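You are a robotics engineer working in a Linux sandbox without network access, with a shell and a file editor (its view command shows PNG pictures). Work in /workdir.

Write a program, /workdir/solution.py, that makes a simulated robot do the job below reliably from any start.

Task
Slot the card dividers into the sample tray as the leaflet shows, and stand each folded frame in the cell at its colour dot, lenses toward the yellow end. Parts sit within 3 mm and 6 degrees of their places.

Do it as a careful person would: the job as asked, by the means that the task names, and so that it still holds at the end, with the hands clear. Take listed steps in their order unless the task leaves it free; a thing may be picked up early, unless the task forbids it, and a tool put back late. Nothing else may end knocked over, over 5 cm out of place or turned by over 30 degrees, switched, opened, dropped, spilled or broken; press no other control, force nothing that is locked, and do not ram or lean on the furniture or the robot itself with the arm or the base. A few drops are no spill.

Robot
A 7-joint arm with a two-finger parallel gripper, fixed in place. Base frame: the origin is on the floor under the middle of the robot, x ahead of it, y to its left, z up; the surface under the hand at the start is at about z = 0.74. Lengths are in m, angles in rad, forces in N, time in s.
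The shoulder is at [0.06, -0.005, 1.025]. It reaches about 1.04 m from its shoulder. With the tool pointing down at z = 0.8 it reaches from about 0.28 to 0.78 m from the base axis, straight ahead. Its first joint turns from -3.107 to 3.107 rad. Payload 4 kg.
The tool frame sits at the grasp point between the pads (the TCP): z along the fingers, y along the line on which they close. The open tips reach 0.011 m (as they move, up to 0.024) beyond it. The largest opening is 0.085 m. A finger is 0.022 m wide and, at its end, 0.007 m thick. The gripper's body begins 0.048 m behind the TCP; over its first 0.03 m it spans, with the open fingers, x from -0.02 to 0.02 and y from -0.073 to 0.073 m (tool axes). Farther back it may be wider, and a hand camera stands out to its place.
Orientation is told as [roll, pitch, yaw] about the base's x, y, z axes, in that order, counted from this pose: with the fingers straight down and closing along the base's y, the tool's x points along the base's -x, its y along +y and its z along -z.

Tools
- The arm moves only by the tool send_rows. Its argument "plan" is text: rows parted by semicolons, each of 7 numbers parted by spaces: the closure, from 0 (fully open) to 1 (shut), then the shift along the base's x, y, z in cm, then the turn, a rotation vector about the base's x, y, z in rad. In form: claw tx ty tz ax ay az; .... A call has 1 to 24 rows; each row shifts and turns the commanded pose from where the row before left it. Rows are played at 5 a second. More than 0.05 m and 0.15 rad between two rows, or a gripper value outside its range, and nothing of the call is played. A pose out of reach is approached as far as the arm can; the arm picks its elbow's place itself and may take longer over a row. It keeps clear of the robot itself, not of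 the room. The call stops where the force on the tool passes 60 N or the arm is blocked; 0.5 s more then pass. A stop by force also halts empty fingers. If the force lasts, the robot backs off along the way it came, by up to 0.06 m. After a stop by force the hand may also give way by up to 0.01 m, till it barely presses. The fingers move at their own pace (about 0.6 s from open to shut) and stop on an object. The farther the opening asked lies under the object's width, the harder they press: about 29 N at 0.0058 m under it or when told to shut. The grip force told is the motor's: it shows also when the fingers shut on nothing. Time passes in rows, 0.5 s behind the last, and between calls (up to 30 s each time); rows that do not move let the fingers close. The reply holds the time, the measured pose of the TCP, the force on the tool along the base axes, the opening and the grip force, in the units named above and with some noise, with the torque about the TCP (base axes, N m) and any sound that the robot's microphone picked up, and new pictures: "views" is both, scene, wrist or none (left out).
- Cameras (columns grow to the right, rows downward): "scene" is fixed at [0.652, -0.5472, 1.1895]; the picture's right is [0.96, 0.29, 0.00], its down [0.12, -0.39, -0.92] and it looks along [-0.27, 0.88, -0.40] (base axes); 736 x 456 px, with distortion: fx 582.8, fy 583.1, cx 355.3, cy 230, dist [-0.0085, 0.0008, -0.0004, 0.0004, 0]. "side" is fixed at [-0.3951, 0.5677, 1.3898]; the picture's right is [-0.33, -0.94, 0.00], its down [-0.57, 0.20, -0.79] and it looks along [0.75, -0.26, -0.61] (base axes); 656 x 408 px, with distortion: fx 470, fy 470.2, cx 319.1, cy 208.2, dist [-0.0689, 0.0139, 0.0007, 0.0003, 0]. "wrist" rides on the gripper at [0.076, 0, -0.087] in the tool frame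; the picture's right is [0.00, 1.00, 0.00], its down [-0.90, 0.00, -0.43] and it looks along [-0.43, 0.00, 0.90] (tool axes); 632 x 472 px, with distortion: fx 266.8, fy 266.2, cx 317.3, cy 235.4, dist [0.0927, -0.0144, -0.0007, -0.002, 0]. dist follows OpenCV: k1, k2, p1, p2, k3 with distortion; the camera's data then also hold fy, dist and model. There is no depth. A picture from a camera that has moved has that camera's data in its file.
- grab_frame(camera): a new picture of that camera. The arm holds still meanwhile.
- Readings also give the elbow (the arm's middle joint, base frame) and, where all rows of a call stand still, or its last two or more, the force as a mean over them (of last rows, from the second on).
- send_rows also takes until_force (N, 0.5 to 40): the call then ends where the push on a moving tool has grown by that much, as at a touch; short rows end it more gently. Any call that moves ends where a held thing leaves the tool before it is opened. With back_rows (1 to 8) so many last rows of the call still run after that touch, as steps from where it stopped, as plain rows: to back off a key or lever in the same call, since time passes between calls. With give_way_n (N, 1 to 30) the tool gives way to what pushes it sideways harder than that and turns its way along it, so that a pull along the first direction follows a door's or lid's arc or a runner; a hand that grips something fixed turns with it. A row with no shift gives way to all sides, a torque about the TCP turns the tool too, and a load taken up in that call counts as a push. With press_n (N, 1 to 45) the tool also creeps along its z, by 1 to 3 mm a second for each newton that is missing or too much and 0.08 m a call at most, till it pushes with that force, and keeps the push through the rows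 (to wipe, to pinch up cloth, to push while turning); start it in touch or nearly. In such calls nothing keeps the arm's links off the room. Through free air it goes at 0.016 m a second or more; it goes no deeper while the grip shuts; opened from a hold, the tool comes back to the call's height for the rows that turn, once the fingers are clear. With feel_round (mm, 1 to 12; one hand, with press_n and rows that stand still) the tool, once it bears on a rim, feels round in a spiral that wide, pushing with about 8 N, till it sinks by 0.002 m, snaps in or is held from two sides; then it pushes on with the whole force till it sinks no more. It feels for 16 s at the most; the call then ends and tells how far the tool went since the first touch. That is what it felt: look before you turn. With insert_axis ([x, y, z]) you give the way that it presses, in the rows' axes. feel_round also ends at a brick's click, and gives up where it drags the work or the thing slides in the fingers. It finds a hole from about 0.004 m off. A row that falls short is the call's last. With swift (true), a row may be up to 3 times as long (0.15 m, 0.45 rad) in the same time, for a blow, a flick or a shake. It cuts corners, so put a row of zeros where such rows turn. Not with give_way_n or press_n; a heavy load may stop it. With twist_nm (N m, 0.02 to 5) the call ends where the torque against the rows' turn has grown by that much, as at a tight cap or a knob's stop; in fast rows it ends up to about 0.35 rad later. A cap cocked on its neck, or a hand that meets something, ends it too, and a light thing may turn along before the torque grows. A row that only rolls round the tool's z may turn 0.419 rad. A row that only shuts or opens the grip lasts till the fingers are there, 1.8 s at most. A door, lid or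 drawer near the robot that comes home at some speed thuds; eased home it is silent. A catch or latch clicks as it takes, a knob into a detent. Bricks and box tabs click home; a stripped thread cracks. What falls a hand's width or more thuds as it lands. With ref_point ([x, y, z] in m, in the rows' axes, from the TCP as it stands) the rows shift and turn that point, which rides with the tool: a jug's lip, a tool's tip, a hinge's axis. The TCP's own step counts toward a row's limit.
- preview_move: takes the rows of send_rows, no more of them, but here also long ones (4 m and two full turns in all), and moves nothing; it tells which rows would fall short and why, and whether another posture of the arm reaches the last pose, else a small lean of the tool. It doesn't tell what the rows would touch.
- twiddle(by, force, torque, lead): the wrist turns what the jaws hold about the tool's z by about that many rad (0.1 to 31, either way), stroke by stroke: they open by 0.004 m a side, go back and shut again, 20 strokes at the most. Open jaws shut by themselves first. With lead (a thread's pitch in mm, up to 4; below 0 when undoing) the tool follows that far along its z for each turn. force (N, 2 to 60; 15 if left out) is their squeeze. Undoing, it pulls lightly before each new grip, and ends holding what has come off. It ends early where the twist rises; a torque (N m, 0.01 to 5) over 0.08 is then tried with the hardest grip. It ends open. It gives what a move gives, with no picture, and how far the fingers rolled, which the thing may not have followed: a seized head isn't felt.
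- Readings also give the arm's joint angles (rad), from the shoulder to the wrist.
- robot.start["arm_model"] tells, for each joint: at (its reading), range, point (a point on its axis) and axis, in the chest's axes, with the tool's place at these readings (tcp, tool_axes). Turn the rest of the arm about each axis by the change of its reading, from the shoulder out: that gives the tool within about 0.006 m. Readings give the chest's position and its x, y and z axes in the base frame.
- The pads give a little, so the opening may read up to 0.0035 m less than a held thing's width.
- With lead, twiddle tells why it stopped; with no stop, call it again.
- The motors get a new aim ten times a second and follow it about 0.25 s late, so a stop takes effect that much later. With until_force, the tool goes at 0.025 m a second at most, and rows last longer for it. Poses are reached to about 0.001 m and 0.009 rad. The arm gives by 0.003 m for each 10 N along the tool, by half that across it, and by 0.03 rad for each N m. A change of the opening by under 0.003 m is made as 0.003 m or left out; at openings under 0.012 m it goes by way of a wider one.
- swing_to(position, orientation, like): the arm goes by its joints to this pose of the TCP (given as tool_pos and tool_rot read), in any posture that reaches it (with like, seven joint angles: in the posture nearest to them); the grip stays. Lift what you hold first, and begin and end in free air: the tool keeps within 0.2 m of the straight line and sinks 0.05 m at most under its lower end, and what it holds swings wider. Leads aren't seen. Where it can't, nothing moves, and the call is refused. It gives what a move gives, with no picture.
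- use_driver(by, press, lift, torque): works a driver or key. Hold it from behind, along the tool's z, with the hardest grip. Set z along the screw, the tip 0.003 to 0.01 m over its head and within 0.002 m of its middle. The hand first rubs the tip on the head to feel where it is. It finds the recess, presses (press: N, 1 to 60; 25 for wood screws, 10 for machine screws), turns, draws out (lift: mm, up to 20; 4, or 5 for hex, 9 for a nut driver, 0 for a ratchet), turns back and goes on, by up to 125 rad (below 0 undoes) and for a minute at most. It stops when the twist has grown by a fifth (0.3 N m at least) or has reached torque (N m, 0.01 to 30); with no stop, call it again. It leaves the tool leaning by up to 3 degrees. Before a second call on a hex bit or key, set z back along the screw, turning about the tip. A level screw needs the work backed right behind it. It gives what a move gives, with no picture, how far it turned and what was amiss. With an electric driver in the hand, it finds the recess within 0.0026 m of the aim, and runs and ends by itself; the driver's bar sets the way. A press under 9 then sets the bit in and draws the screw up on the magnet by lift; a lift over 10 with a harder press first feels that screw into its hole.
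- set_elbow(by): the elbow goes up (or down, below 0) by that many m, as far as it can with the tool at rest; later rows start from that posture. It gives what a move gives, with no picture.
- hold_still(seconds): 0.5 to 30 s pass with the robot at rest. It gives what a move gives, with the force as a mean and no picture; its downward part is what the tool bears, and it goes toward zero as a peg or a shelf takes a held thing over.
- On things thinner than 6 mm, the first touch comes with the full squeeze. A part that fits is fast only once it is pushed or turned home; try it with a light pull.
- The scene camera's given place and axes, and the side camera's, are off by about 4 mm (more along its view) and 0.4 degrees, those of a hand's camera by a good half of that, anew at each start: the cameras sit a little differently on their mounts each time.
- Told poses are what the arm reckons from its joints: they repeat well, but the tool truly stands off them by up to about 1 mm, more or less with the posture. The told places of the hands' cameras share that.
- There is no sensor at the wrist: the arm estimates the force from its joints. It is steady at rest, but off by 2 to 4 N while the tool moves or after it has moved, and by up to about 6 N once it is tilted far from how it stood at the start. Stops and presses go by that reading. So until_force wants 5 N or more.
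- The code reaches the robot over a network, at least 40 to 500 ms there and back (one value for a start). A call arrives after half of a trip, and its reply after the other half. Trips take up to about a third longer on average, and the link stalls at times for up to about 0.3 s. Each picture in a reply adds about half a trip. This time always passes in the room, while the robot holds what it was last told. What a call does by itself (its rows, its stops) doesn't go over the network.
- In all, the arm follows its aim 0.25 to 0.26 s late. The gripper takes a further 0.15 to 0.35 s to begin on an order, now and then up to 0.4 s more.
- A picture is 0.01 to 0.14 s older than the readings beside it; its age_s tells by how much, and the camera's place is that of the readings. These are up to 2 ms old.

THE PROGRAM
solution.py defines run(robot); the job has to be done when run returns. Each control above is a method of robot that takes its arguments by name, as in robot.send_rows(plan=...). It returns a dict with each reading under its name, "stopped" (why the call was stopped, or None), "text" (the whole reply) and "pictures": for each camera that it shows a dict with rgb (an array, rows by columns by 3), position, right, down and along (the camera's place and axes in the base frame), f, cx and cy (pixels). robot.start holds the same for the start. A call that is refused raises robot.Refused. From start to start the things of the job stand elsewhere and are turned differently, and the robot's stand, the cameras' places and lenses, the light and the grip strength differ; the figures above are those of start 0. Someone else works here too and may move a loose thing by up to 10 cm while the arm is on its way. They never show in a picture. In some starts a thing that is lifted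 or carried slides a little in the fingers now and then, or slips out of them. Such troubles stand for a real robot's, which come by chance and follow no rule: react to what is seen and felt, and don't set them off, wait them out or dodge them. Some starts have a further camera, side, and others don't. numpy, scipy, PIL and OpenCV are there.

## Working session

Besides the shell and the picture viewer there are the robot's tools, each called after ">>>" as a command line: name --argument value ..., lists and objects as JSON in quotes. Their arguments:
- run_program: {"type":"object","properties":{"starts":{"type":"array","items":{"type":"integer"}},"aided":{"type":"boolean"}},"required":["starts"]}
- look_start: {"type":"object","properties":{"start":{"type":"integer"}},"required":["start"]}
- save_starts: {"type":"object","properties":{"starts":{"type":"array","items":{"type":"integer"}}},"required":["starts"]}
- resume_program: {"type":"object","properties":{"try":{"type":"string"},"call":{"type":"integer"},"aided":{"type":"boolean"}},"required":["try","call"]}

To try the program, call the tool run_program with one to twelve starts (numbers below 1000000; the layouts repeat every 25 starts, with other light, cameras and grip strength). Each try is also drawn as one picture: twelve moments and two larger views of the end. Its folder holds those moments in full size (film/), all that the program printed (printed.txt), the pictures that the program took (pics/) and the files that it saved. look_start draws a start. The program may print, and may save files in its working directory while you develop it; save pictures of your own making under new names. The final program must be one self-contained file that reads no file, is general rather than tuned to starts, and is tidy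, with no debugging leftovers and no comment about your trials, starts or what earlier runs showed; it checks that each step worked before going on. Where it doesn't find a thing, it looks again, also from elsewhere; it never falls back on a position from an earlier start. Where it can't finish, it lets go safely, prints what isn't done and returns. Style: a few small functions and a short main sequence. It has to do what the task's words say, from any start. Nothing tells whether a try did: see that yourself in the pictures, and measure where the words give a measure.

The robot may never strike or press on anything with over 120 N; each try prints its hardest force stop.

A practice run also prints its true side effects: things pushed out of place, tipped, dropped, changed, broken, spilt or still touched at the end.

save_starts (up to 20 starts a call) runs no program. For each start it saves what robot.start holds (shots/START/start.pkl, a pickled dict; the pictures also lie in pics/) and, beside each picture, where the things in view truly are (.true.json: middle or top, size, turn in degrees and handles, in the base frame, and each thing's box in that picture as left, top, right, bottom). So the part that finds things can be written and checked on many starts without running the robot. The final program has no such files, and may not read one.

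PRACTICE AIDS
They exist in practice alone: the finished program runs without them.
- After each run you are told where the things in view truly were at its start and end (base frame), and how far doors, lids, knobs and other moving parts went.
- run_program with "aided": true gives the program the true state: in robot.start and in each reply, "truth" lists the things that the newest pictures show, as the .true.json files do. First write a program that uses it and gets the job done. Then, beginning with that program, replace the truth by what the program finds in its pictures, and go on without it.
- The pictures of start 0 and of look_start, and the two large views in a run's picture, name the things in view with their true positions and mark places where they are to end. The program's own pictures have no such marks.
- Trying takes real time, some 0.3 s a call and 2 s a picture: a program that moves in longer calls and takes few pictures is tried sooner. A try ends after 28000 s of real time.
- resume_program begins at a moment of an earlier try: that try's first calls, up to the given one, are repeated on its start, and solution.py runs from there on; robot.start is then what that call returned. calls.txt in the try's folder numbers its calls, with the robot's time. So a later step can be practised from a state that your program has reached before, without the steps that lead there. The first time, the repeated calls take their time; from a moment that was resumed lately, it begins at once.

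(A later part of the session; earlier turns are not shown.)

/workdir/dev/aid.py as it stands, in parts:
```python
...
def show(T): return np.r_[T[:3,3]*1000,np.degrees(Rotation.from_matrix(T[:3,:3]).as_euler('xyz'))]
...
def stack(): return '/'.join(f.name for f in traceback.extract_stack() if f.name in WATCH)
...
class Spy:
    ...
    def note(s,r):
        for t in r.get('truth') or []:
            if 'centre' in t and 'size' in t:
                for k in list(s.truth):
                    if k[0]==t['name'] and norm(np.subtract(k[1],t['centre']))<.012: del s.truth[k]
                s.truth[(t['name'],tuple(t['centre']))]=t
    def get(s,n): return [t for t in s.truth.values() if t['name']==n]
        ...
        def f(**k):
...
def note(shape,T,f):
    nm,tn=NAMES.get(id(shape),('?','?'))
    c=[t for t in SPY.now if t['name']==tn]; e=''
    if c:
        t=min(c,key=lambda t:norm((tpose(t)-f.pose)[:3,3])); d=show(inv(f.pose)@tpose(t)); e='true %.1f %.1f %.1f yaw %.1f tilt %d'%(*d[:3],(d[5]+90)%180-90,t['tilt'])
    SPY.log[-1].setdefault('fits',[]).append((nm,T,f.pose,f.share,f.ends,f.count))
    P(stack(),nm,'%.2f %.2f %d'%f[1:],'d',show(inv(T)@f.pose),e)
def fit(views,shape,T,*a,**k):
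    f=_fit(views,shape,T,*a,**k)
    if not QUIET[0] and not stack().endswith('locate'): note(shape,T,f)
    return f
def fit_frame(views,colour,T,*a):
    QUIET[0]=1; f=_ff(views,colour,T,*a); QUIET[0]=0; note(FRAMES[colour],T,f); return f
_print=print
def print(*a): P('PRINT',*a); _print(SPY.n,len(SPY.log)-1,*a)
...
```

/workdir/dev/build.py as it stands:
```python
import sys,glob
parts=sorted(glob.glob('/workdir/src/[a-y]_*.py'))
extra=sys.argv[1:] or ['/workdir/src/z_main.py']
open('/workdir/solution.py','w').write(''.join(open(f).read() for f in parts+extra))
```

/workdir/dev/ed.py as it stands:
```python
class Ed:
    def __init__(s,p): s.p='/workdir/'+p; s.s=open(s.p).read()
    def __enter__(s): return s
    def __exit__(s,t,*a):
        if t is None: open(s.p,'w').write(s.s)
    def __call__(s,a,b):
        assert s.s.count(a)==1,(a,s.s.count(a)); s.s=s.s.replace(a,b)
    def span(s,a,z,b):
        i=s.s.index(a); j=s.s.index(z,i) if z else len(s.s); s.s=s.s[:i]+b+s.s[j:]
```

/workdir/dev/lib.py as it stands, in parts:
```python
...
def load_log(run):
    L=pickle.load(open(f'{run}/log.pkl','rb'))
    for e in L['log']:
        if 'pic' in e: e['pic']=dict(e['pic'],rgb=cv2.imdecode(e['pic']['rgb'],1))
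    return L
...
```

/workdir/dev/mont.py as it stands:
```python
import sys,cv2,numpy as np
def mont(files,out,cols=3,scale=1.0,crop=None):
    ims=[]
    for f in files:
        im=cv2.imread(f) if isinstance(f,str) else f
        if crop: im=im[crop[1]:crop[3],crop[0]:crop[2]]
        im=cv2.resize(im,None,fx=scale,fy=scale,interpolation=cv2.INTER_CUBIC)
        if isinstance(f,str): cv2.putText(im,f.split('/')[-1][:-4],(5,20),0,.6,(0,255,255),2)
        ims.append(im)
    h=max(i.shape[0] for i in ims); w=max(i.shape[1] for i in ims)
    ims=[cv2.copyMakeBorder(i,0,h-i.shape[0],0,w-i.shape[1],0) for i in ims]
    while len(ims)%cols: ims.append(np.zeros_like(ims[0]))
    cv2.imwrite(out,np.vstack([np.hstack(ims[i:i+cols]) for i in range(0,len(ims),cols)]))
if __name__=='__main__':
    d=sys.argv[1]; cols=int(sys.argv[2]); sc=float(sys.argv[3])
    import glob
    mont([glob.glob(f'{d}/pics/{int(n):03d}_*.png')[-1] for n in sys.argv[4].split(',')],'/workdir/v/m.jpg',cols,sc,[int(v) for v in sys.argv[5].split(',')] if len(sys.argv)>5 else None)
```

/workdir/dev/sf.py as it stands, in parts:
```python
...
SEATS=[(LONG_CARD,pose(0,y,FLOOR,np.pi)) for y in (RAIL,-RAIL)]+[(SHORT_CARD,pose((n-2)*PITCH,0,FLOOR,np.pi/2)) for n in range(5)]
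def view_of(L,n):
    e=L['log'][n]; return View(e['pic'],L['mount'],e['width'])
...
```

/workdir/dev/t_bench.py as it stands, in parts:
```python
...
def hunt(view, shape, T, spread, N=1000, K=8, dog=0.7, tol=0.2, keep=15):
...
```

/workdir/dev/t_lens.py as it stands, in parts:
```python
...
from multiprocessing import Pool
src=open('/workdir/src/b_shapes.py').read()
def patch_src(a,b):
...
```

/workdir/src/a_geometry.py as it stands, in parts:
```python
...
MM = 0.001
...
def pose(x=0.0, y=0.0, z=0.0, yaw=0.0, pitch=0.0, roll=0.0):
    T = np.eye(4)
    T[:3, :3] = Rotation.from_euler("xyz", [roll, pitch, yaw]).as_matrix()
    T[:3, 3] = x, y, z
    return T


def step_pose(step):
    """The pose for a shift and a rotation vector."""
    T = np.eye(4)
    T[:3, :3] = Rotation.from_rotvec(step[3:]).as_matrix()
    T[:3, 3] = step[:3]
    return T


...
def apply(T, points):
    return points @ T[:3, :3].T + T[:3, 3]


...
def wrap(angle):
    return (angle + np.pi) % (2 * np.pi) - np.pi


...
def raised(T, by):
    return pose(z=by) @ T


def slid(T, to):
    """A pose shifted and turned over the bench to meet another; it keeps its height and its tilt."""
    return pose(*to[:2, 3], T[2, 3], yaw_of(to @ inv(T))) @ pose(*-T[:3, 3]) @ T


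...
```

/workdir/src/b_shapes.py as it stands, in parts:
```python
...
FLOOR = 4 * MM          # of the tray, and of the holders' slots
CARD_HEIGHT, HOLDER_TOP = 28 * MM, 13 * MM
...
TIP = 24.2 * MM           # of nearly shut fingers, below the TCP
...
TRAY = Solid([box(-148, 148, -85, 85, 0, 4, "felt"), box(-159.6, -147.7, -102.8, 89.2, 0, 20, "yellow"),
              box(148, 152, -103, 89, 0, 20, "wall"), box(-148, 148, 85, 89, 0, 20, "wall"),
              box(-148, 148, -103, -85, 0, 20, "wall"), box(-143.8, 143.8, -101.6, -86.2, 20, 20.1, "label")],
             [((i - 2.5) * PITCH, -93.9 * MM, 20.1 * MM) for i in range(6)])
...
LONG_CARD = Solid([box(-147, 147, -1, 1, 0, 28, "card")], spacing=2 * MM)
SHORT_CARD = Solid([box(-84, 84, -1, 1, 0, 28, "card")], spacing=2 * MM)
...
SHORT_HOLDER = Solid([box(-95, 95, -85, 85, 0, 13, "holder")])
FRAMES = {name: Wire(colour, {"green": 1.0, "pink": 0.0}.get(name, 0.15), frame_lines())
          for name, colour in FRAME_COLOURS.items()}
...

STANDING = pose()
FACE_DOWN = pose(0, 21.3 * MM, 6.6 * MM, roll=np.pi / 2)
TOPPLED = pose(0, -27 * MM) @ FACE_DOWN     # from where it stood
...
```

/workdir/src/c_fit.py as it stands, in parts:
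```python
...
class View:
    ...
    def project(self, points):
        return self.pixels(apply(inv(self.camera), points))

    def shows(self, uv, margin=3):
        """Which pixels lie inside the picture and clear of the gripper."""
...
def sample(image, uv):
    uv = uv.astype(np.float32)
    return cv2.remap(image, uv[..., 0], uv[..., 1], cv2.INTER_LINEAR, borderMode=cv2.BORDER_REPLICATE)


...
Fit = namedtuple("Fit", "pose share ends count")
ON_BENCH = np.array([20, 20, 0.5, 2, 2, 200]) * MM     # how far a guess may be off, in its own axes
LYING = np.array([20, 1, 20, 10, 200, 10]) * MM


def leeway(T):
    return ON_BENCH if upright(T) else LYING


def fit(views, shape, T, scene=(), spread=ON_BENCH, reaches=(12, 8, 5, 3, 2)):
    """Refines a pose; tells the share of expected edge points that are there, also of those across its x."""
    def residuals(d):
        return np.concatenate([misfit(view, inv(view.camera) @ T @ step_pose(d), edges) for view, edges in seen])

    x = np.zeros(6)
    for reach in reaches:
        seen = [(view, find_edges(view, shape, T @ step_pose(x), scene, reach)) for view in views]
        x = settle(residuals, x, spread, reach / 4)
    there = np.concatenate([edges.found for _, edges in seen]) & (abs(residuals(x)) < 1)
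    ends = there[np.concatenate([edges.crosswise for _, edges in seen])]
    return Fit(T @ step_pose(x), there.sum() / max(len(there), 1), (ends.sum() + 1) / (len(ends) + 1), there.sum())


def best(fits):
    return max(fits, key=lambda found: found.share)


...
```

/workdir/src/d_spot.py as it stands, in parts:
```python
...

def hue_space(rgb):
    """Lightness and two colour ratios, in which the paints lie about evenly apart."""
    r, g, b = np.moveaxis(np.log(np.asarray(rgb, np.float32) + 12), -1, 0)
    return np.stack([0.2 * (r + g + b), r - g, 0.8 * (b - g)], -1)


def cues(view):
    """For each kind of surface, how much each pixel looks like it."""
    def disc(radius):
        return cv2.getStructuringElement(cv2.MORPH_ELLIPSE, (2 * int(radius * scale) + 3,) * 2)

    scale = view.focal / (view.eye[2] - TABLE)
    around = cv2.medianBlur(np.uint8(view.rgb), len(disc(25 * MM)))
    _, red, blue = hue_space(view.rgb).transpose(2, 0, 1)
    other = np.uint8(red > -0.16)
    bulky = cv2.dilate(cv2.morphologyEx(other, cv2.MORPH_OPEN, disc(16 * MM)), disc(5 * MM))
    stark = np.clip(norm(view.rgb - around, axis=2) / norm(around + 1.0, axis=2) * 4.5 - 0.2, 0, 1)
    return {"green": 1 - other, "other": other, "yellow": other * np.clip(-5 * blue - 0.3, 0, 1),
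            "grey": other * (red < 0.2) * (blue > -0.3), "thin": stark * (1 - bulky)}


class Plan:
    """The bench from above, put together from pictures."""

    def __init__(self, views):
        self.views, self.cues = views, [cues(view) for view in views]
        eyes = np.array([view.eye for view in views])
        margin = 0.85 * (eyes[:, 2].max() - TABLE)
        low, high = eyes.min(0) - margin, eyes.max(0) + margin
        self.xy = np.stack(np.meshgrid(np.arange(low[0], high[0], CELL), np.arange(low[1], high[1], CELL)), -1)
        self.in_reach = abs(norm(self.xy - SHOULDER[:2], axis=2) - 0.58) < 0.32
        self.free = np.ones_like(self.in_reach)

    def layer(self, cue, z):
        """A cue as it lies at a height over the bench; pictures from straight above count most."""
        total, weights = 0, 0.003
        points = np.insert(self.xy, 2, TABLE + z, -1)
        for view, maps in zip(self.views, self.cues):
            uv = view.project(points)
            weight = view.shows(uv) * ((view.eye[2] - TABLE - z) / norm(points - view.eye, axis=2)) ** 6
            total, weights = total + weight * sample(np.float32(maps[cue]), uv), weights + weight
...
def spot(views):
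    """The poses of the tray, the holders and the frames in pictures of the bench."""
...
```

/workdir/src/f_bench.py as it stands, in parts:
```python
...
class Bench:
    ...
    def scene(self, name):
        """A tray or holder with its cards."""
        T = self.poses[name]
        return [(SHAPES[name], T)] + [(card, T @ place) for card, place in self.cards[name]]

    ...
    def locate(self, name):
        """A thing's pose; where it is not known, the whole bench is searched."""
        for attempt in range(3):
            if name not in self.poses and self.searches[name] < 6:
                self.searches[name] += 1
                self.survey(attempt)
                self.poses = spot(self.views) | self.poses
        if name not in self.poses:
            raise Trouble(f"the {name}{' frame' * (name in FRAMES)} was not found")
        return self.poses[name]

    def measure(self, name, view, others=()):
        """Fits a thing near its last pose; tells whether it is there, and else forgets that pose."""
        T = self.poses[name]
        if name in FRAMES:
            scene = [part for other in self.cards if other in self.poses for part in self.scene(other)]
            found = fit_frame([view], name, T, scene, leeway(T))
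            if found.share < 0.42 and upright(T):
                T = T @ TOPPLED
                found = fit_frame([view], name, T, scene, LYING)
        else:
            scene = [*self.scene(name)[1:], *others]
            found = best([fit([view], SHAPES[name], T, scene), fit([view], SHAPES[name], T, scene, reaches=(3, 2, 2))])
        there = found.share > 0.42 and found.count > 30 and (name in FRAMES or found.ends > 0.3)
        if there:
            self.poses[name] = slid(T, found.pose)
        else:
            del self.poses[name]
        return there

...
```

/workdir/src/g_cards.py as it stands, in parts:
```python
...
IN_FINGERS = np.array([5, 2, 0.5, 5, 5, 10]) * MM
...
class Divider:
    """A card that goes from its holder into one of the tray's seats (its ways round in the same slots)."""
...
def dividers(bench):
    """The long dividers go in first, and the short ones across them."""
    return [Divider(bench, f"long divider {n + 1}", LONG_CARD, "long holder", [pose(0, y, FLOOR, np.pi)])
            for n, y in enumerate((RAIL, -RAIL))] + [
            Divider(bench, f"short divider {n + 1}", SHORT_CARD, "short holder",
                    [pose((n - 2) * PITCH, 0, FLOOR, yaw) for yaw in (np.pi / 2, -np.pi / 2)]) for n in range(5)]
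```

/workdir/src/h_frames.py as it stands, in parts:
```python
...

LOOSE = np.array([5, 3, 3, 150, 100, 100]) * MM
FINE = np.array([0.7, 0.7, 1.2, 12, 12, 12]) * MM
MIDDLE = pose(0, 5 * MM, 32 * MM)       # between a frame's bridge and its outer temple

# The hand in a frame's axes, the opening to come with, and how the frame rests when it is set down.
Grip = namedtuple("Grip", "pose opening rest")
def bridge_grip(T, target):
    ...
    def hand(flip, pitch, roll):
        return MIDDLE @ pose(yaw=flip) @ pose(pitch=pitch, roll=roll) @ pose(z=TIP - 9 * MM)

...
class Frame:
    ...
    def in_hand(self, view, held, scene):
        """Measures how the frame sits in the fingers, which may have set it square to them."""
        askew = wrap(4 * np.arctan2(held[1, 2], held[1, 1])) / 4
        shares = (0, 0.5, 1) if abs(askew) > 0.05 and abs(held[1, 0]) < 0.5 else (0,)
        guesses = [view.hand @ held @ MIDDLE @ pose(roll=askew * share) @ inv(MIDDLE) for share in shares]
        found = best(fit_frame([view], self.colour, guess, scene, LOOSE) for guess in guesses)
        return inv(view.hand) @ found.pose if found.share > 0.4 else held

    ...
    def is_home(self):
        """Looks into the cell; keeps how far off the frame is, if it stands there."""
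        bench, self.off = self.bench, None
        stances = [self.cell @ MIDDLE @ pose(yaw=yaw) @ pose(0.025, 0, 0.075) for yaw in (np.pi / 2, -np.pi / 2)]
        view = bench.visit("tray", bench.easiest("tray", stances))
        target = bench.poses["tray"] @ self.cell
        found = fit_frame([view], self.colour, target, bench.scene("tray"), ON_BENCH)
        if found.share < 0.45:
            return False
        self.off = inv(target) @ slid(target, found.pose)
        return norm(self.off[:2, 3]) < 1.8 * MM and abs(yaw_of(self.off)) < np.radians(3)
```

```bash
cd /workdir/dev; cat > t_h2.py <<'EOF'
from t_bench import *
cases=[('020_start31',79,'brown','hand'),('020_start31',80,'brown','hand'),('020_start23',55,'black','hand'),('020_start23',57,'black','stand'),('020_start31',81,'brown','cell')]
Ls={}
def log(run):
    if run not in Ls: Ls[run]=load_log('/workdir/runs/'+run)
    return Ls[run]
for run,n,c,kind in cases:
    L=log(run); v=view_of(L,n); F=[f for f in L['log'][n]['fits'] if f[0]==c]; T=F[0][1]
    tray=L['poses']['tray']; scene=[(TRAY,tray),*[(k,tray@p) for k,p in SEATS],(SHORT_HOLDER,L['poses']['short holder'])]
    spread={'hand':np.array([5,3,3,200,100,120])*MM,'stand':ON_BENCH,'cell':np.array([5,5,3,300,100,150])*MM,'lying':LYING}[kind]
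    R=[fit([v],FRAMES[c],g,scene,spread,(8,5,3,2)) for g in hunt(v,FRAMES[c],T,spread,dog=1)]
    b=best(R); print(run,n,c,kind,np.array([r.share for r in R]),show(inv(T@MIDDLE)@b.pose@MIDDLE))
for run,cols in (('020_start32',['green']),('020_start23',['black']),('019_start15',['brown','green'])):
    L=log(run); S=[n for n,e in enumerate(L['log']) if 'survey' in e['tag'] and 'get_ready' not in e['tag']]
    groups=[g for g in np.split(S,np.flatnonzero(np.diff(S)>1)+1)]; groups=[g[i:i+8] for g in groups for i in range(0,len(g),8)][-3:]
    H=L['poses']['short holder']; scene=[(SHORT_HOLDER,H)]
    for g in groups:
        views=sorted([view_of(L,n) for n in g],key=lambda v:norm(v.eye-H[:3,3]))[:2]
        for c in cols:
          for name,rest,spread in (('stand',STANDING,[50,50,.5,2,2,2000]),('down',FACE_DOWN,[50,1,50,10,2000,10])):
            t=time.time(); T=raised(H,HOLDER_TOP)@rest
            R=[fit(views,FRAMES[c],gs,scene,leeway(T),(4,3,2)) for gs in hunt(views[0],FRAMES[c],T,np.array(spread)*MM,dog=1,N=4000)]
            b=best(R); print(run,g[0],c,name,np.array([r.share for r in R]),show(b.pose),'%.1fs'%(time.time()-t))
    print([(t['centre'],t['yaw'],t['tilt']) for t in L['log'][groups[-1][-1]]['truth'] if t['name']=='sample frame' and t['foot_top_z'][0]>.75])
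EOF
python3 t_h2.py
```

```text
020_start31 79 brown hand [0.9  0.91 0.87 0.9  0.9  0.91 0.91 0.89] [-1.44 -0.75  2.9  13.89 -1.51 10.3 ]
020_start31 80 brown hand [0.41 0.27 0.38 0.47 0.29 0.39 0.46 0.48] [  3.19   2.14  -3.87 -13.22   6.38   3.34]
020_start23 55 black hand [0.87 0.89 0.87 0.88 0.87 0.88 0.88 0.87] [-0.58 -0.01  3.78 19.06 -1.27  9.75]
020_start23 57 black stand [0.64 0.63 0.63 0.62 0.63 0.63 0.63 0.62] [-2.43 11.61 -0.04 -0.19  0.08  9.91]
020_start31 81 brown cell [0.36 0.65 0.37 0.4  0.39 0.64 0.43 0.64] [-3.05 -4.46  2.49 27.5  -0.38 11.45]
020_start32 103 green stand [0.26 0.25 0.22 0.23 0.22 0.24 0.24 0.25] [208.25 585.74 753.61   0.06  -0.06 169.62] 1.9s
020_start32 103 green down [0.42 0.67 0.66 0.67 0.67 0.68 0.67 0.67] [217.11 546.25 760.22  89.99  -0.58 169.29] 1.7s
020_start32 112 green stand [0.17 0.21 0.2  0.16 0.18 0.13 0.27 0.16] [175.51 560.27 752.68   0.09  -0.02 -12.2 ] 1.6s
020_start32 112 green down [0.72 0.73 0.23 0.23 0.37 0.72 0.73 0.73] [216.3  547.05 759.56  89.83  -0.28 169.48] 1.5s
020_start32 120 green stand [0.35 0.38 0.38 0.35 0.39 0.35 0.44 0.35] [208.4  583.73 752.14  -0.04  -0.08 -12.9 ] 1.6s
020_start32 120 green down [0.73 0.73 0.74 0.74 0.74 0.74 0.73 0.73] [217.83 547.18 758.    89.04   0.24 169.72] 1.5s
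[([0.222, 0.568, 0.76], 169.0, 90)]
020_start23 83 black stand [0.25 0.22 0.22 0.21 0.23 0.2  0.31 0.05] [202.21 689.46 752.96  -0.22  -0.12  61.96] 1.4s
020_start23 83 black down [0.19 0.16 0.2  0.12 0.11 0.17 0.06 0.17] [269.85 642.25 759.51  89.93   0.07 129.04] 1.4s
020_start23 113 black stand [0.37 0.2  0.89 0.27 0.29 0.33 0.25 0.35] [234.74 699.47 753.39   0.08   0.02 -56.74] 1.4s
020_start23 113 black down [0.14 0.16 0.17 0.26 0.12 0.28 0.16 0.31] [132.56 698.73 752.55  91.3   -0.07  59.27] 1.4s
020_start23 122 black stand [0.29 0.06 0.37 0.25 0.27 0.28 0.29 0.3 ] [ 260.27  631.84  752.66    0.14    0.11 -124.47] 1.4s
020_start23 122 black down [0.15 0.19 0.17 0.1  0.18 0.24 0.21 0.23] [137.55 706.66 753.4   91.34   0.2   59.26] 1.4s
[([0.235, 0.699, 0.774], -57.0, 0)]
019_start15 101 brown stand [0.1  0.08 0.1  0.09 0.11 0.1  0.09 0.08] [235.47 687.4  752.31   0.12  -0.06 117.81] 1.6s
019_start15 101 brown down [0.74 0.74 0.77 0.76 0.75 0.76 0.74 0.74] [221.16 636.29 758.74  90.05   0.82 152.68] 1.4s
019_start15 101 green stand [0.2  0.18 0.14 0.21 0.19 0.17 0.17 0.18] [158.64 545.22 752.69  -0.01  -0.05 -18.02] 1.4s
019_start15 101 green down [0.65 0.59 0.68 0.64 0.59 0.68 0.68 0.64] [230.66 520.09 759.95  90.15  -0.28 167.05] 1.5s
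019_start15 109 brown stand [0.22 0.35 0.16 0.16 0.35 0.24 0.16 0.17] [ 318.26  586.12  753.07   -0.06    0.09 -156.12] 1.5s
019_start15 109 brown down [0.8  0.82 0.79 0.83 0.79 0.83 0.8  0.79] [221.05 636.03 757.41  89.11   0.29 153.  ] 1.5s
019_start15 109 green stand [0.33 0.27 0.31 0.32 0.27 0.24 0.26 0.48] [227.18 554.73 753.17  -0.18  -0.02 -14.  ] 1.6s
019_start15 109 green down [0.67 0.67 0.54 0.66 0.67 0.65 0.64 0.48] [230.63 519.83 757.66  88.1    0.96 167.31] 1.5s
019_start15 117 brown stand [0.21 0.18 0.24 0.18 0.21 0.21 0.11 0.22] [224.79 634.77 752.1    0.03  -0.11 151.34] 1.4s
019_start15 117 brown down [0.76 0.76 0.75 0.74 0.75 0.75 0.75 0.75] [220.7  636.62 759.11  89.91   0.64 152.7 ] 1.5s
019_start15 117 green stand [0.13 0.21 0.17 0.1  0.13 0.09 0.17 0.21] [ 224.51  568.52  752.18   -0.09    0.11 -177.21] 1.5s
019_start15 117 green down [0.68 0.66 0.67 0.68 0.67 0.67 0.3  0.67] [230.53 520.1  759.4   90.68  -0.67 166.94] 1.5s
[([0.23, 0.654, 0.76], 153.0, 90), ([0.235, 0.54, 0.76], 167.0, 90)]
```

```bash
cd /workdir/dev; cat > /tmp/e2.py <<'EOF'
from ed import Ed
with Ed('src/b_shapes.py') as r:
    r('STANDING = pose()\n','MIDDLE = pose(0, 5 * MM, 32 * MM)       # between a frame\'s bridge and its outer temple\nSTANDING = pose()\n')
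with Ed('src/c_fit.py') as r:
    r.span('def fit_frame(',None,'''def hue_space(rgb):
    """Lightness and two colour ratios, in which the paints lie about evenly apart."""
    r, g, b = np.moveaxis(np.log(np.asarray(rgb, np.float32) + 12), -1, 0)
    return np.stack([0.2 * (r + g + b), r - g, 0.8 * (b - g)], -1)


def ridges(view, colour, scale):
    """Where thin lines of a colour show, from blurred to sharp; scale is in pixels to the metre."""
    around = cv2.medianBlur(np.uint8(view.rgb), 2 * int(20 * MM * scale) + 1)
    seen, step = (hue_space(rgb) - hue_space(around) for rgb in (view.rgb, colour))
    along = (seen * step).sum(2) / ((step * step).sum(2) + 0.05)
    like = np.float32(np.clip(2 * along, 0, 1) * np.exp(-5 * norm(seen - along[..., None] * step, axis=2) ** 2))
    return [cv2.GaussianBlur(like, (0, 0), blur) - cv2.GaussianBlur(like, (0, 0), 3 * blur)
            for blur in np.array([2, 1.3, 0.8]) * MM * scale]


def likely_poses(view, frame, T, spread, count):
    """Poses round T at which a frame's tubes lie on lines of its colour, each the best of many drawn by lot."""
    maps, lots = ridges(view, frame.colour, view.focal / norm(T[:3, 3] - view.eye)), np.random.default_rng(0)
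    points = apply(inv(MIDDLE), frame.points[::3])
    for _ in range(8):
        steps = np.zeros((1, 6))
        for size, lines in zip((1, 0.3, 0.12), maps):
            steps = lots.choice(steps, count) + size * spread * lots.normal(size=(count, 6))
            moved = points @ Rotation.from_rotvec(-steps[:, 3:]).as_matrix() + steps[:, None, :3]
            uv = view.project(apply(T @ MIDDLE, moved))
            shown = view.shows(uv)
            steps = steps[np.argsort(-(sample(lines, uv) * shown).sum(1) / (shown.sum(1) + 15))[:15]]
        yield T @ MIDDLE @ step_pose(steps[0]) @ inv(MIDDLE)


def fit_frame(view, frame, T, scene, spread, count=1000):
    """Fits a frame; as its tubes look much alike, it is sought all round a pose unless it fits well there."""
    near = fit([view], frame, T, scene, spread)
    if near.share > 0.8:
        return near
    far = best(fit([view], frame, guess, scene, spread, (8, 5, 3, 2))
               for guess in likely_poses(view, frame, T, spread, count))
    return far if far.share > near.share + 0.03 else near
''')
    r('''    return Fit(T @ step_pose(x), there.sum() / max(len(there), 1),''','''    return Fit(T @ step_pose(x), there.sum() / max(len(there), 1),''')
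with Ed('src/d_spot.py') as r:
    r.span('def hue_space(','def cues(','')
with Ed('src/f_bench.py') as r:
    r('fit_frame([view], name, T, scene, leeway(T))','fit_frame(view, FRAMES[name], T, scene, leeway(T))')
    r('fit_frame([view], name, T, scene, LYING)','fit_frame(view, FRAMES[name], T, scene, LYING)')
    r('''                self.poses = spot(self.views) | self.poses
        if name''','''                self.poses = spot(self.views) | self.poses
                if name in FRAMES and name not in self.poses:
                    self.seek_on_top(name)
        if name''')
    r('''    def measure(self''','''    def seek_on_top(self, colour):
        """Searches the newest survey for a frame that has fallen on the short holder or on the dividers."""
        for name, top in (("short holder", HOLDER_TOP), ("tray", FLOOR + CARD_HEIGHT)):
            if name in self.poses:
                T = raised(self.poses[name], top) @ FACE_DOWN
                view = min(self.views, key=lambda view: norm(view.eye - T[:3, 3]))
                found = fit_frame(view, FRAMES[colour], T, self.scene(name), LYING_ANYWHERE, 4000)
                if found.share > 0.5:
                    self.poses[colour] = slid(T, found.pose)

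    def measure(self''')
with Ed('src/c_fit.py') as r:
    r('LYING = np.array([20, 1, 20, 10, 200, 10]) * MM\n','LYING = np.array([20, 1, 20, 10, 200, 10]) * MM\nLYING_ANYWHERE = np.array([55, 1, 55, 10, 2000, 10]) * MM\n')
with Ed('src/h_frames.py') as r:
    r('LOOSE = np.array([5, 3, 3, 150, 100, 100]) * MM','LOOSE = np.array([5, 3, 3, 200, 100, 120]) * MM')
    r("MIDDLE = pose(0, 5 * MM, 32 * MM)       # between a frame's bridge and its outer temple\n",'')
    r('return MIDDLE @ pose(yaw=flip) @ pose(pitch=pitch, roll=roll) @ pose(z=TIP - 9 * MM)','return MIDDLE @ pose(roll=roll) @ pose(yaw=flip, pitch=pitch) @ pose(z=TIP - 9 * MM)')
    r.span('        askew = wrap(','        return inv(view.hand) @ found.pose','        found = fit_frame(view, FRAMES[self.colour], view.hand @ held, scene, LOOSE)\n')
    r('fit_frame([view], self.colour, target, bench.scene("tray"), ON_BENCH)','fit_frame(view, FRAMES[self.colour], target, bench.scene("tray"), IN_CELL)')
    r('FINE =','IN_CELL = np.array([6, 6, 0.5, 2, 2, 100]) * MM\nFINE =')
with Ed('dev/aid.py') as r:
    r('''def fit_frame(views,colour,T,*a):
    QUIET[0]=1; f=_ff(views,colour,T,*a); QUIET[0]=0; note(FRAMES[colour],T,f); return f''','''def fit_frame(view,frame,T,*a):
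    QUIET[0]=1; f=_ff(view,frame,T,*a); QUIET[0]=0; note(frame,T,f); return f''')
EOF
PYTHONPATH=. python3 /tmp/e2.py; grep -E "^(83|84|85|86|12[2-5]) " ../runs/020_start17/log.txt | grep "card" | cut -c1-150;  python3 sf.py 020_start17 25,26,33,34 2.2 scard 217,0,417,300; python3 - <<'EOF'
import cv2
im=cv2.imread('/workdir/v/m.jpg'); h,w=im.shape[:2]
import numpy as np
cv2.imwrite('/workdir/v/m.jpg',np.hstack([im[:h//2],im[h//2:]])[:,:])
EOF
```

```text
84 25 insert scard 0.91 0.33 114 d [ 2.73  0.1   0.19 -0.    0.02  0.02] true -2.9 -0.1 -0.3 yaw 0.1 tilt 0
86 26 insert scard 0.81 0.33 96 d [ 0.71  0.    0.16 -0.    0.01  0.1 ] true -3.2 0.2 -0.1 yaw 0.0 tilt 0
123 33 insert scard 0.90 0.33 113 d [ 2.46  0.12  0.18 -0.    0.02 -0.06] true -2.5 0.2 0.5 yaw 0.2 tilt 0
125 34 insert scard 0.76 0.33 91 d [ 0.38 -0.01  0.15 -0.    0.01  0.07] true -2.9 -0.0 0.3 yaw 0.2 tilt 0
```

View /workdir/v/m.jpg

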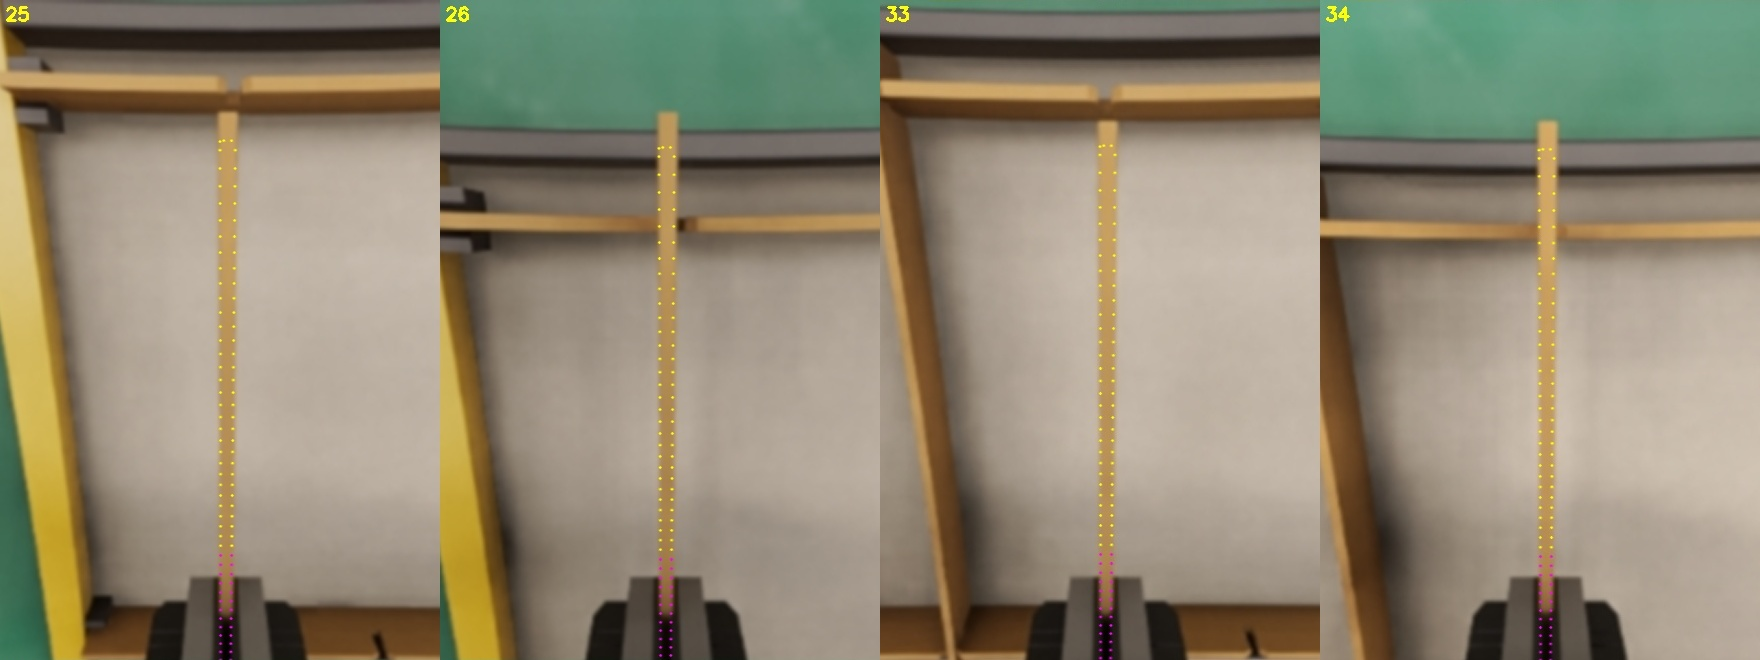

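```bash
cd /workdir/dev; cat > /tmp/e3.py <<'EOF'
from ed import Ed
with Ed('src/g_cards.py') as r:
    r('IN_FINGERS = np.array([5, 2, 0.5, 5, 5, 10]) * MM','IN_FINGERS = np.array([0.05, 2, 0.5, 5, 5, 10]) * MM')
    r('''    def tilted(self''','''    def in_hand(self, view, held, reaches):
        """Measures how the card sits in the fingers: by its sides, then by where its top edge ends."""
        T = fit([view], self.card, view.hand @ held, self.bench.scene("tray"), IN_FINGERS, reaches).pose
        along = np.arange(14, -14, -0.1) * MM
        top = np.array([[x - self.half, 0, CARD_HEIGHT] for x in along])
        colours = sample(view.rgb, view.project(apply(T, top))[None])[0]
        change = norm(colours[8:] - colours[:-8], axis=1)
        first = np.argmax(change > 25)
        return inv(view.hand) @ T @ pose(along[4 + first + change[first:first + 10].argmax()] if first else 0)

    def tilted(self''')
    r('''            held = inv(view.hand) @ fit([view], card, view.hand @ held, bench.scene("tray"), IN_FINGERS, reaches).pose
''','''            held = self.in_hand(view, held, reaches)
''')
EOF
PYTHONPATH=. python3 /tmp/e3.py; cat > t_end.py <<'EOF'
from lib import *
from sf import view_of
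class B:
    arm=None
    def scene(s,n): return [(TRAY,s.tray)]
for run in sorted(glob.glob('/workdir/runs/020*')+glob.glob('/workdir/runs/012*')):
    L=load_log(run); b=B(); b.tray=L['poses']['tray']; out=[]
    for n,e in enumerate(L['log']):
        F=[f for f in e.get('fits',[]) if f[0] in('lcard','scard')]
        if not F or 'insert' not in e['tag']: continue
        nm,T0,T1=F[0][:3]; card={'lcard':LONG_CARD,'scard':SHORT_CARD}[nm]; v=view_of(L,n)
        d=Divider(b,'',card,'',[None]); T=v.hand@d.in_hand(v,inv(v.hand)@T0,(14,8,4,2))
        t=min([t for t in e['truth'] if t['name'][0]==nm[0] and 'card' in t['name']],key=lambda t:norm(t['centre']-apply(T,np.array([0,0,.014]))))
        out.append('%.1f'%(apply(inv(T),np.array(t['centre']))[0]/MM))
    print(run[-11:],' '.join(out))
EOF
python3 t_end.py
```

```text
012_start15 -0.1 -0.1 -0.2 0.6 1.0 0.8 1.5 1.1 1.1 0.3 0.9 1.5 1.2 0.9 0.7 0.9 0.7 0.6
012_start16 1.4 0.9 0.9 0.9 -0.6 -0.1 -0.8 -0.4 -0.1 -0.2 -0.1 -0.3 -0.0 -0.8
012_start19 -0.2 -0.3 -0.4 -1.0 -0.7 -0.6 -0.8 0.0 -0.3 0.3 -0.7 -0.0 -0.3 0.1
012_start21 0.8 0.5 0.2 0.4 0.0 -0.0 0.5 0.0 0.3 0.4 0.3 0.9 0.3 -0.1 -0.1 0.4
020_start17 -0.0 -0.2 -0.5 -0.3 0.1 0.4 0.1 0.4 0.0 0.0 0.1 0.6 -0.2 0.9 0.0 0.3 0.8 0.7 -0.1 0.0
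020_start18 -0.3 -0.5 -0.4 -0.9 -0.4 1.0 0.4 1.3 -0.6 -0.5 -0.3
020_start22 0.0 0.1 0.0 -0.3 0.0 -0.5 0.1 -0.1 -0.3 -0.4 -0.3 -0.6 -0.1 -0.4
020_start23 0.5 -0.6 0.2 -0.1 0.4 -0.1 1.8 0.1 -1.1 -0.4 -0.6 -0.1 -0.2 -0.5 0.0 -0.0 0.2 0.4
020_start24 -2.1 -1.8 -1.6 -1.8 -1.8 -1.3 -0.7 -0.8 0.2 -0.0 -0.5 0.2 -0.1 -0.6 -0.9 -1.1 -0.3 -0.5
020_start25 -0.8 0.1 -0.2 0.1 0.4 -0.8 0.1 -0.3 -0.4 -0.3 0.6 -0.3 -0.7 0.2
020_start31 0.1 0.3 0.2 -0.4 -1.1 -0.9 -0.1 0.3 0.1 0.2 -0.2 0.3
020_start32 -0.0 0.0 -0.1 -0.1 -0.1 0.4 -0.2 -0.2 0.1 -0.1 0.0 0.7 1.0 0.9
```

```bash
cd /workdir; python3 dev/build.py src/z_main.py dev/aid.py && python3 -c "import solution"
```

```text
(no output)
```

>>> run_program --starts '[23,31,32,43]' --aided true

```text
start 23: the program ran to its end; ended at 632 s after 377 calls; force stops 0; side effects: none; picture: runs/021_start23/film.png
truly, at the start (base frame, m): sample tray middle [0.455, 0.503, 0.75], turned -36.0 degrees; long card divider middle [0.281, 0.345, 0.758], turned -45.0 degrees; long card divider middle [0.308, 0.371, 0.758], turned -45.0 degrees; short card divider middle [0.141, 0.719, 0.758], turned 59.0 degrees; short card divider middle [0.172, 0.701, 0.758], turned 59.0 degrees; short card divider middle [0.203, 0.683, 0.758], turned 59.0 degrees; short card divider middle [0.234, 0.664, 0.758], turned 59.0 degrees; short card divider middle [0.264, 0.646, 0.758], turned 59.0 degrees; sample frame middle [0.802, 0.332, 0.761], turned -18.0 degrees; sample frame middle [0.487, 0.198, 0.761], turned -139.0 degrees; sample frame middle [0.803, 0.192, 0.761], turned 35.0 degrees; sample frame middle [0.641, 0.071, 0.761], turned -84.0 degrees; sample frame middle [0.62, 0.328, 0.761], turned 61.0 degrees;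 sample frame middle [0.517, 0.144, 0.761], turned -141.0 degrees; long divider holder middle [0.295, 0.358, 0.746], turned -45.0 degrees; steel test ball middle [0.094, 0.534, 0.752], turned -56.0 degrees
truly, at the end (base frame, m): sample tray middle [0.456, 0.503, 0.75], turned -36.0 degrees; long card divider middle [0.418, 0.446, 0.758], turned 144.0 degrees; long card divider middle [0.505, 0.567, 0.758], turned 144.0 degrees; short card divider middle [0.542, 0.449, 0.758], turned 54.0 degrees; short card divider middle [0.502, 0.477, 0.758], turned 54.0 degrees; short card divider middle [0.462, 0.506, 0.758], turned 54.0 degrees; short card divider middle [0.422, 0.535, 0.758], turned 54.0 degrees; short card divider middle [0.382, 0.564, 0.758], turned 54.0 degrees; sample frame middle [0.357, 0.584, 0.765], turned -126.0 degrees; sample frame middle [0.397, 0.554, 0.765], turned -126.0 degrees; sample frame middle [0.437, 0.526, 0.765], turned -125.0 degrees; sample frame middle [0.477, 0.496, 0.765], turned -126.0 degrees; sample frame middle [0.516, 0.467, 0.765], turned -126.0 degrees; sample frame middle [0.557, 0.438, 0.765], turned -126.0 degrees; left temple middle [0.53, 0.461, 0.77], turned to 8.0 degrees (shut 8.0, open 90.0); right temple middle [0.518, 0.461, 0.77], turned to 0.0 degrees (shut 0.0, open 90.0)
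truly, parts that move: right temple turns from 0 (shut) to 90 (open) degrees: 0 at the start, 0 to 0 on the way, 0 at the end; left temple turns from 8 (shut) to 90 (open) degrees: 8 at the start, 8 to 8 on the way, 8 at the end
214 53 STAGE black frame
again ['short divider 3'] dots True pics 85 calls 377 time 631.6

start 31: the program ran to its end; ended at 604 s after 327 calls; force stops 0; side effects: none; picture: runs/021_start31/film.png
truly, at the start (base frame, m): sample tray middle [0.447, 0.312, 0.75], turned -43.0 degrees; long card divider middle [0.278, 0.175, 0.758], turned -40.0 degrees; long card divider middle [0.302, 0.203, 0.758], turned -40.0 degrees; short card divider middle [0.176, 0.561, 0.758], turned 54.0 degrees; short card divider middle [0.205, 0.54, 0.758], turned 54.0 degrees; short card divider middle [0.235, 0.519, 0.758], turned 54.0 degrees; short card divider middle [0.264, 0.498, 0.758], turned 54.0 degrees; short card divider middle [0.293, 0.477, 0.758], turned 54.0 degrees; sample frame middle [0.619, 0.082, 0.761], turned -133.0 degrees; sample frame middle [0.517, 0.103, 0.761], turned 37.0 degrees; sample frame middle [0.915, 0.128, 0.761], turned -33.0 degrees; sample frame middle [0.71, -0.034, 0.761], turned -113.0 degrees; sample frame middle [0.678, 0.227, 0.761], turned 24.0 degrees; sample frame middle [0.671, 0.032, 0.761], turned 39.0 degrees; leaflet middle [0.543, 0.534, 0.873], turned -47.0 degrees; left temple middle [0.505, 0.114, 0.766], turned to 8.0 degrees (shut 8.0, open 90.0)
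truly, at the end (base frame, m): sample tray middle [0.448, 0.312, 0.75], turned -43.0 degrees; long card divider middle [0.505, 0.369, 0.758], turned -43.0 degrees; long card divider middle [0.404, 0.26, 0.758], turned -43.0 degrees; short card divider middle [0.382, 0.382, 0.758], turned 47.0 degrees; short card divider middle [0.418, 0.348, 0.758], turned 47.0 degrees; short card divider middle [0.454, 0.314, 0.758], turned 47.0 degrees; short card divider middle [0.491, 0.281, 0.758], turned 47.0 degrees; short card divider middle [0.527, 0.247, 0.758], turned 47.0 degrees; sample frame middle [0.36, 0.404, 0.765], turned -132.0 degrees; sample frame middle [0.397, 0.37, 0.765], turned -133.0 degrees; sample frame middle [0.433, 0.336, 0.765], turned -134.0 degrees; sample frame middle [0.469, 0.303, 0.765], turned -133.0 degrees; sample frame middle [0.505, 0.269, 0.765], turned -132.0 degrees; sample frame middle [0.541, 0.235, 0.765], turned -133.0 degrees; left temple middle [0.518, 0.262, 0.77], turned to 8.0 degrees (shut 8.0, open 90.0); right temple middle [0.506, 0.263, 0.77], turned to 0.0 degrees (shut 0.0, open 90.0)
truly, parts that move: left temple turns from 8 (shut) to 90 (open) degrees: 8 at the start, 8 to 8 on the way, 8 at the end; right temple turns from 0 (shut) to 90 (open) degrees: 0 at the start, 0 to 0.1 on the way, 0 at the end; left temple turns from 8 (shut) to 90 (open) degrees: 8 at the start, 8 to 8 on the way, 8 at the end; left temple turns from 8 (shut) to 90 (open) degrees: 8 at the start, 8 to 8 on the way, 8 at the end
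21 8 SEARCH get_ready/locate 8 []
again [] dots True pics 78 calls 327 time 603.4

start 32: the program ran to its end; ended at 542 s after 352 calls; force stops 0; side effects: none; picture: runs/021_start32/film.png
truly, at the start (base frame, m): sample tray middle [0.416, 0.39, 0.75], turned -65.0 degrees; long card divider middle [0.26, 0.203, 0.758], turned -38.0 degrees; long card divider middle [0.284, 0.233, 0.758], turned -38.0 degrees; short card divider middle [0.194, 0.705, 0.758], turned 38.0 degrees; short card divider middle [0.216, 0.676, 0.758], turned 38.0 degrees; short card divider middle [0.238, 0.648, 0.758], turned 38.0 degrees; short card divider middle [0.26, 0.619, 0.758], turned 38.0 degrees; short card divider middle [0.282, 0.591, 0.758], turned 38.0 degrees; sample frame middle [0.731, 0.243, 0.761], turned -162.0 degrees; sample frame middle [0.434, 0.092, 0.761], turned -130.0 degrees; sample frame middle [0.81, 0.202, 0.761], turned -126.0 degrees; sample frame middle [0.61, 0.002, 0.761], turned -116.0 degrees; sample frame middle [0.543, 0.205, 0.761], turned 42.0 degrees; sample frame middle [0.501, 0.041, 0.761], turned -150.0 degrees; steel test ball middle [0.106, 0.415, 0.752], turned -73.0 degrees; odds tin middle [0.106, 0.415, 0.749], turned -73.0 degrees
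truly, at the end (base frame, m): sample tray middle [0.416, 0.39, 0.75], turned -65.0 degrees; long card divider middle [0.491, 0.421, 0.758], turned -65.0 degrees; long card divider middle [0.356, 0.359, 0.758], turned -65.0 degrees; short card divider middle [0.465, 0.3, 0.758], turned 25.0 degrees; short card divider middle [0.444, 0.345, 0.758], turned 25.0 degrees; short card divider middle [0.423, 0.389, 0.758], turned 25.0 degrees; short card divider middle [0.403, 0.434, 0.758], turned 25.0 degrees; short card divider middle [0.382, 0.479, 0.758], turned 25.0 degrees; sample frame middle [0.369, 0.509, 0.765], turned -155.0 degrees; sample frame middle [0.389, 0.464, 0.765], turned -155.0 degrees; sample frame middle [0.409, 0.419, 0.765], turned -155.0 degrees; sample frame middle [0.431, 0.374, 0.765], turned -155.0 degrees; sample frame middle [0.452, 0.329, 0.765], turned -155.0 degrees; sample frame middle [0.472, 0.283, 0.765], turned -155.0 degrees; left temple middle [0.481, 0.271, 0.77], turned to 8.0 degrees (shut 8.0, open 90.0); right temple middle [0.471, 0.276, 0.77], turned to 0.1 degrees (shut 0.0, open 90.0)
truly, parts that move: right temple turns from 0 (shut) to 90 (open) degrees: 0 at the start, 0 to 0.2 on the way, 0.1 at the end; left temple turns from 8 (shut) to 90 (open) degrees: 8 at the start, 8 to 8 on the way, 8 at the end
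252 61 TROUBLE carry/visit/travel it slipped out of the fingers
309 73 STAGE blue frame
again ['blue frame'] dots True pics 85 calls 352 time 542.5

start 43: the program ran to its end; ended at 733 s after 424 calls; force stops 0; side effects: none; picture: runs/021_start43/film.png
truly, at the start (base frame, m): sample tray middle [0.411, 0.42, 0.75], turned -48.0 degrees; long card divider middle [0.257, 0.292, 0.758], turned -47.0 degrees; long card divider middle [0.285, 0.318, 0.758], turned -47.0 degrees; short card divider middle [0.189, 0.718, 0.758], turned 24.0 degrees; short card divider middle [0.203, 0.685, 0.758], turned 24.0 degrees; short card divider middle [0.218, 0.652, 0.758], turned 24.0 degrees; short card divider middle [0.233, 0.619, 0.758], turned 24.0 degrees; short card divider middle [0.247, 0.586, 0.758], turned 24.0 degrees; sample frame middle [0.763, 0.312, 0.761], turned -149.0 degrees; sample frame middle [0.482, 0.109, 0.761], turned 32.0 degrees; sample frame middle [0.706, 0.19, 0.761], turned 124.0 degrees; sample frame middle [0.709, 0.057, 0.761], turned 4.0 degrees; sample frame middle [0.623, 0.299, 0.761], turned 27.0 degrees; sample frame middle [0.595, 0.116, 0.761], turned 22.0 degrees; steel test ball middle [0.089, 0.518, 0.752], turned -51.0 degrees; odds tin middle [0.089, 0.518, 0.749], turned -51.0 degrees
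truly, at the end (base frame, m): sample tray middle [0.411, 0.42, 0.75], turned -48.0 degrees; long card divider middle [0.473, 0.471, 0.758], turned 132.0 degrees; long card divider middle [0.362, 0.372, 0.758], turned 132.0 degrees; short card divider middle [0.352, 0.496, 0.758], turned 42.0 degrees; short card divider middle [0.385, 0.458, 0.758], turned 42.0 degrees; short card divider middle [0.189, 0.526, 0.754], turned 24.0 degrees; short card divider middle [0.418, 0.421, 0.758], turned 42.0 degrees; short card divider middle [0.45, 0.384, 0.758], turned 42.0 degrees; sample frame middle [0.332, 0.518, 0.765], turned -138.0 degrees; sample frame middle [0.365, 0.483, 0.765], turned -138.0 degrees; sample frame middle [0.398, 0.445, 0.765], turned -138.0 degrees; sample frame middle [0.429, 0.407, 0.765], turned -139.0 degrees; sample frame middle [0.464, 0.371, 0.765], turned -138.0 degrees; sample frame middle [0.496, 0.334, 0.765], turned -139.0 degrees; left temple middle [0.476, 0.361, 0.77], turned to 8.0 degrees (shut 8.0, open 90.0); right temple middle [0.497, 0.328, 0.77], turned to 0.0 degrees (shut 0.0, open 90.0)
truly, parts that move: right temple turns from 0 (shut) to 90 (open) degrees: 0 at the start, 0 to 0 on the way, 0 at the end; left temple turns from 8 (shut) to 90 (open) degrees: 8 at the start, 8 to 8 on the way, 8 at the end
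139 34 TROUBLE insert/visit/travel it slipped out of the fingers
196 48 TROUBLE take no card shows in the holder's slot
208 52 TROUBLE take no card shows in the holder's slot
221 56 TROUBLE take no card shows in the holder's slot
233 60 TROUBLE take no card shows in the holder's slot
245 64 TROUBLE take no card shows in the holder's slot
258 68 TROUBLE take no card shows in the holder's slot
424 99 Not done: short divider 5: no card shows in the holder's slot.
again ['short divider 3', 'short divider 5', 'short divider 5', 'short divider 5', 'short divider 5', 'short divider 5'] dots True pics 100 calls 424 time 733.1
```

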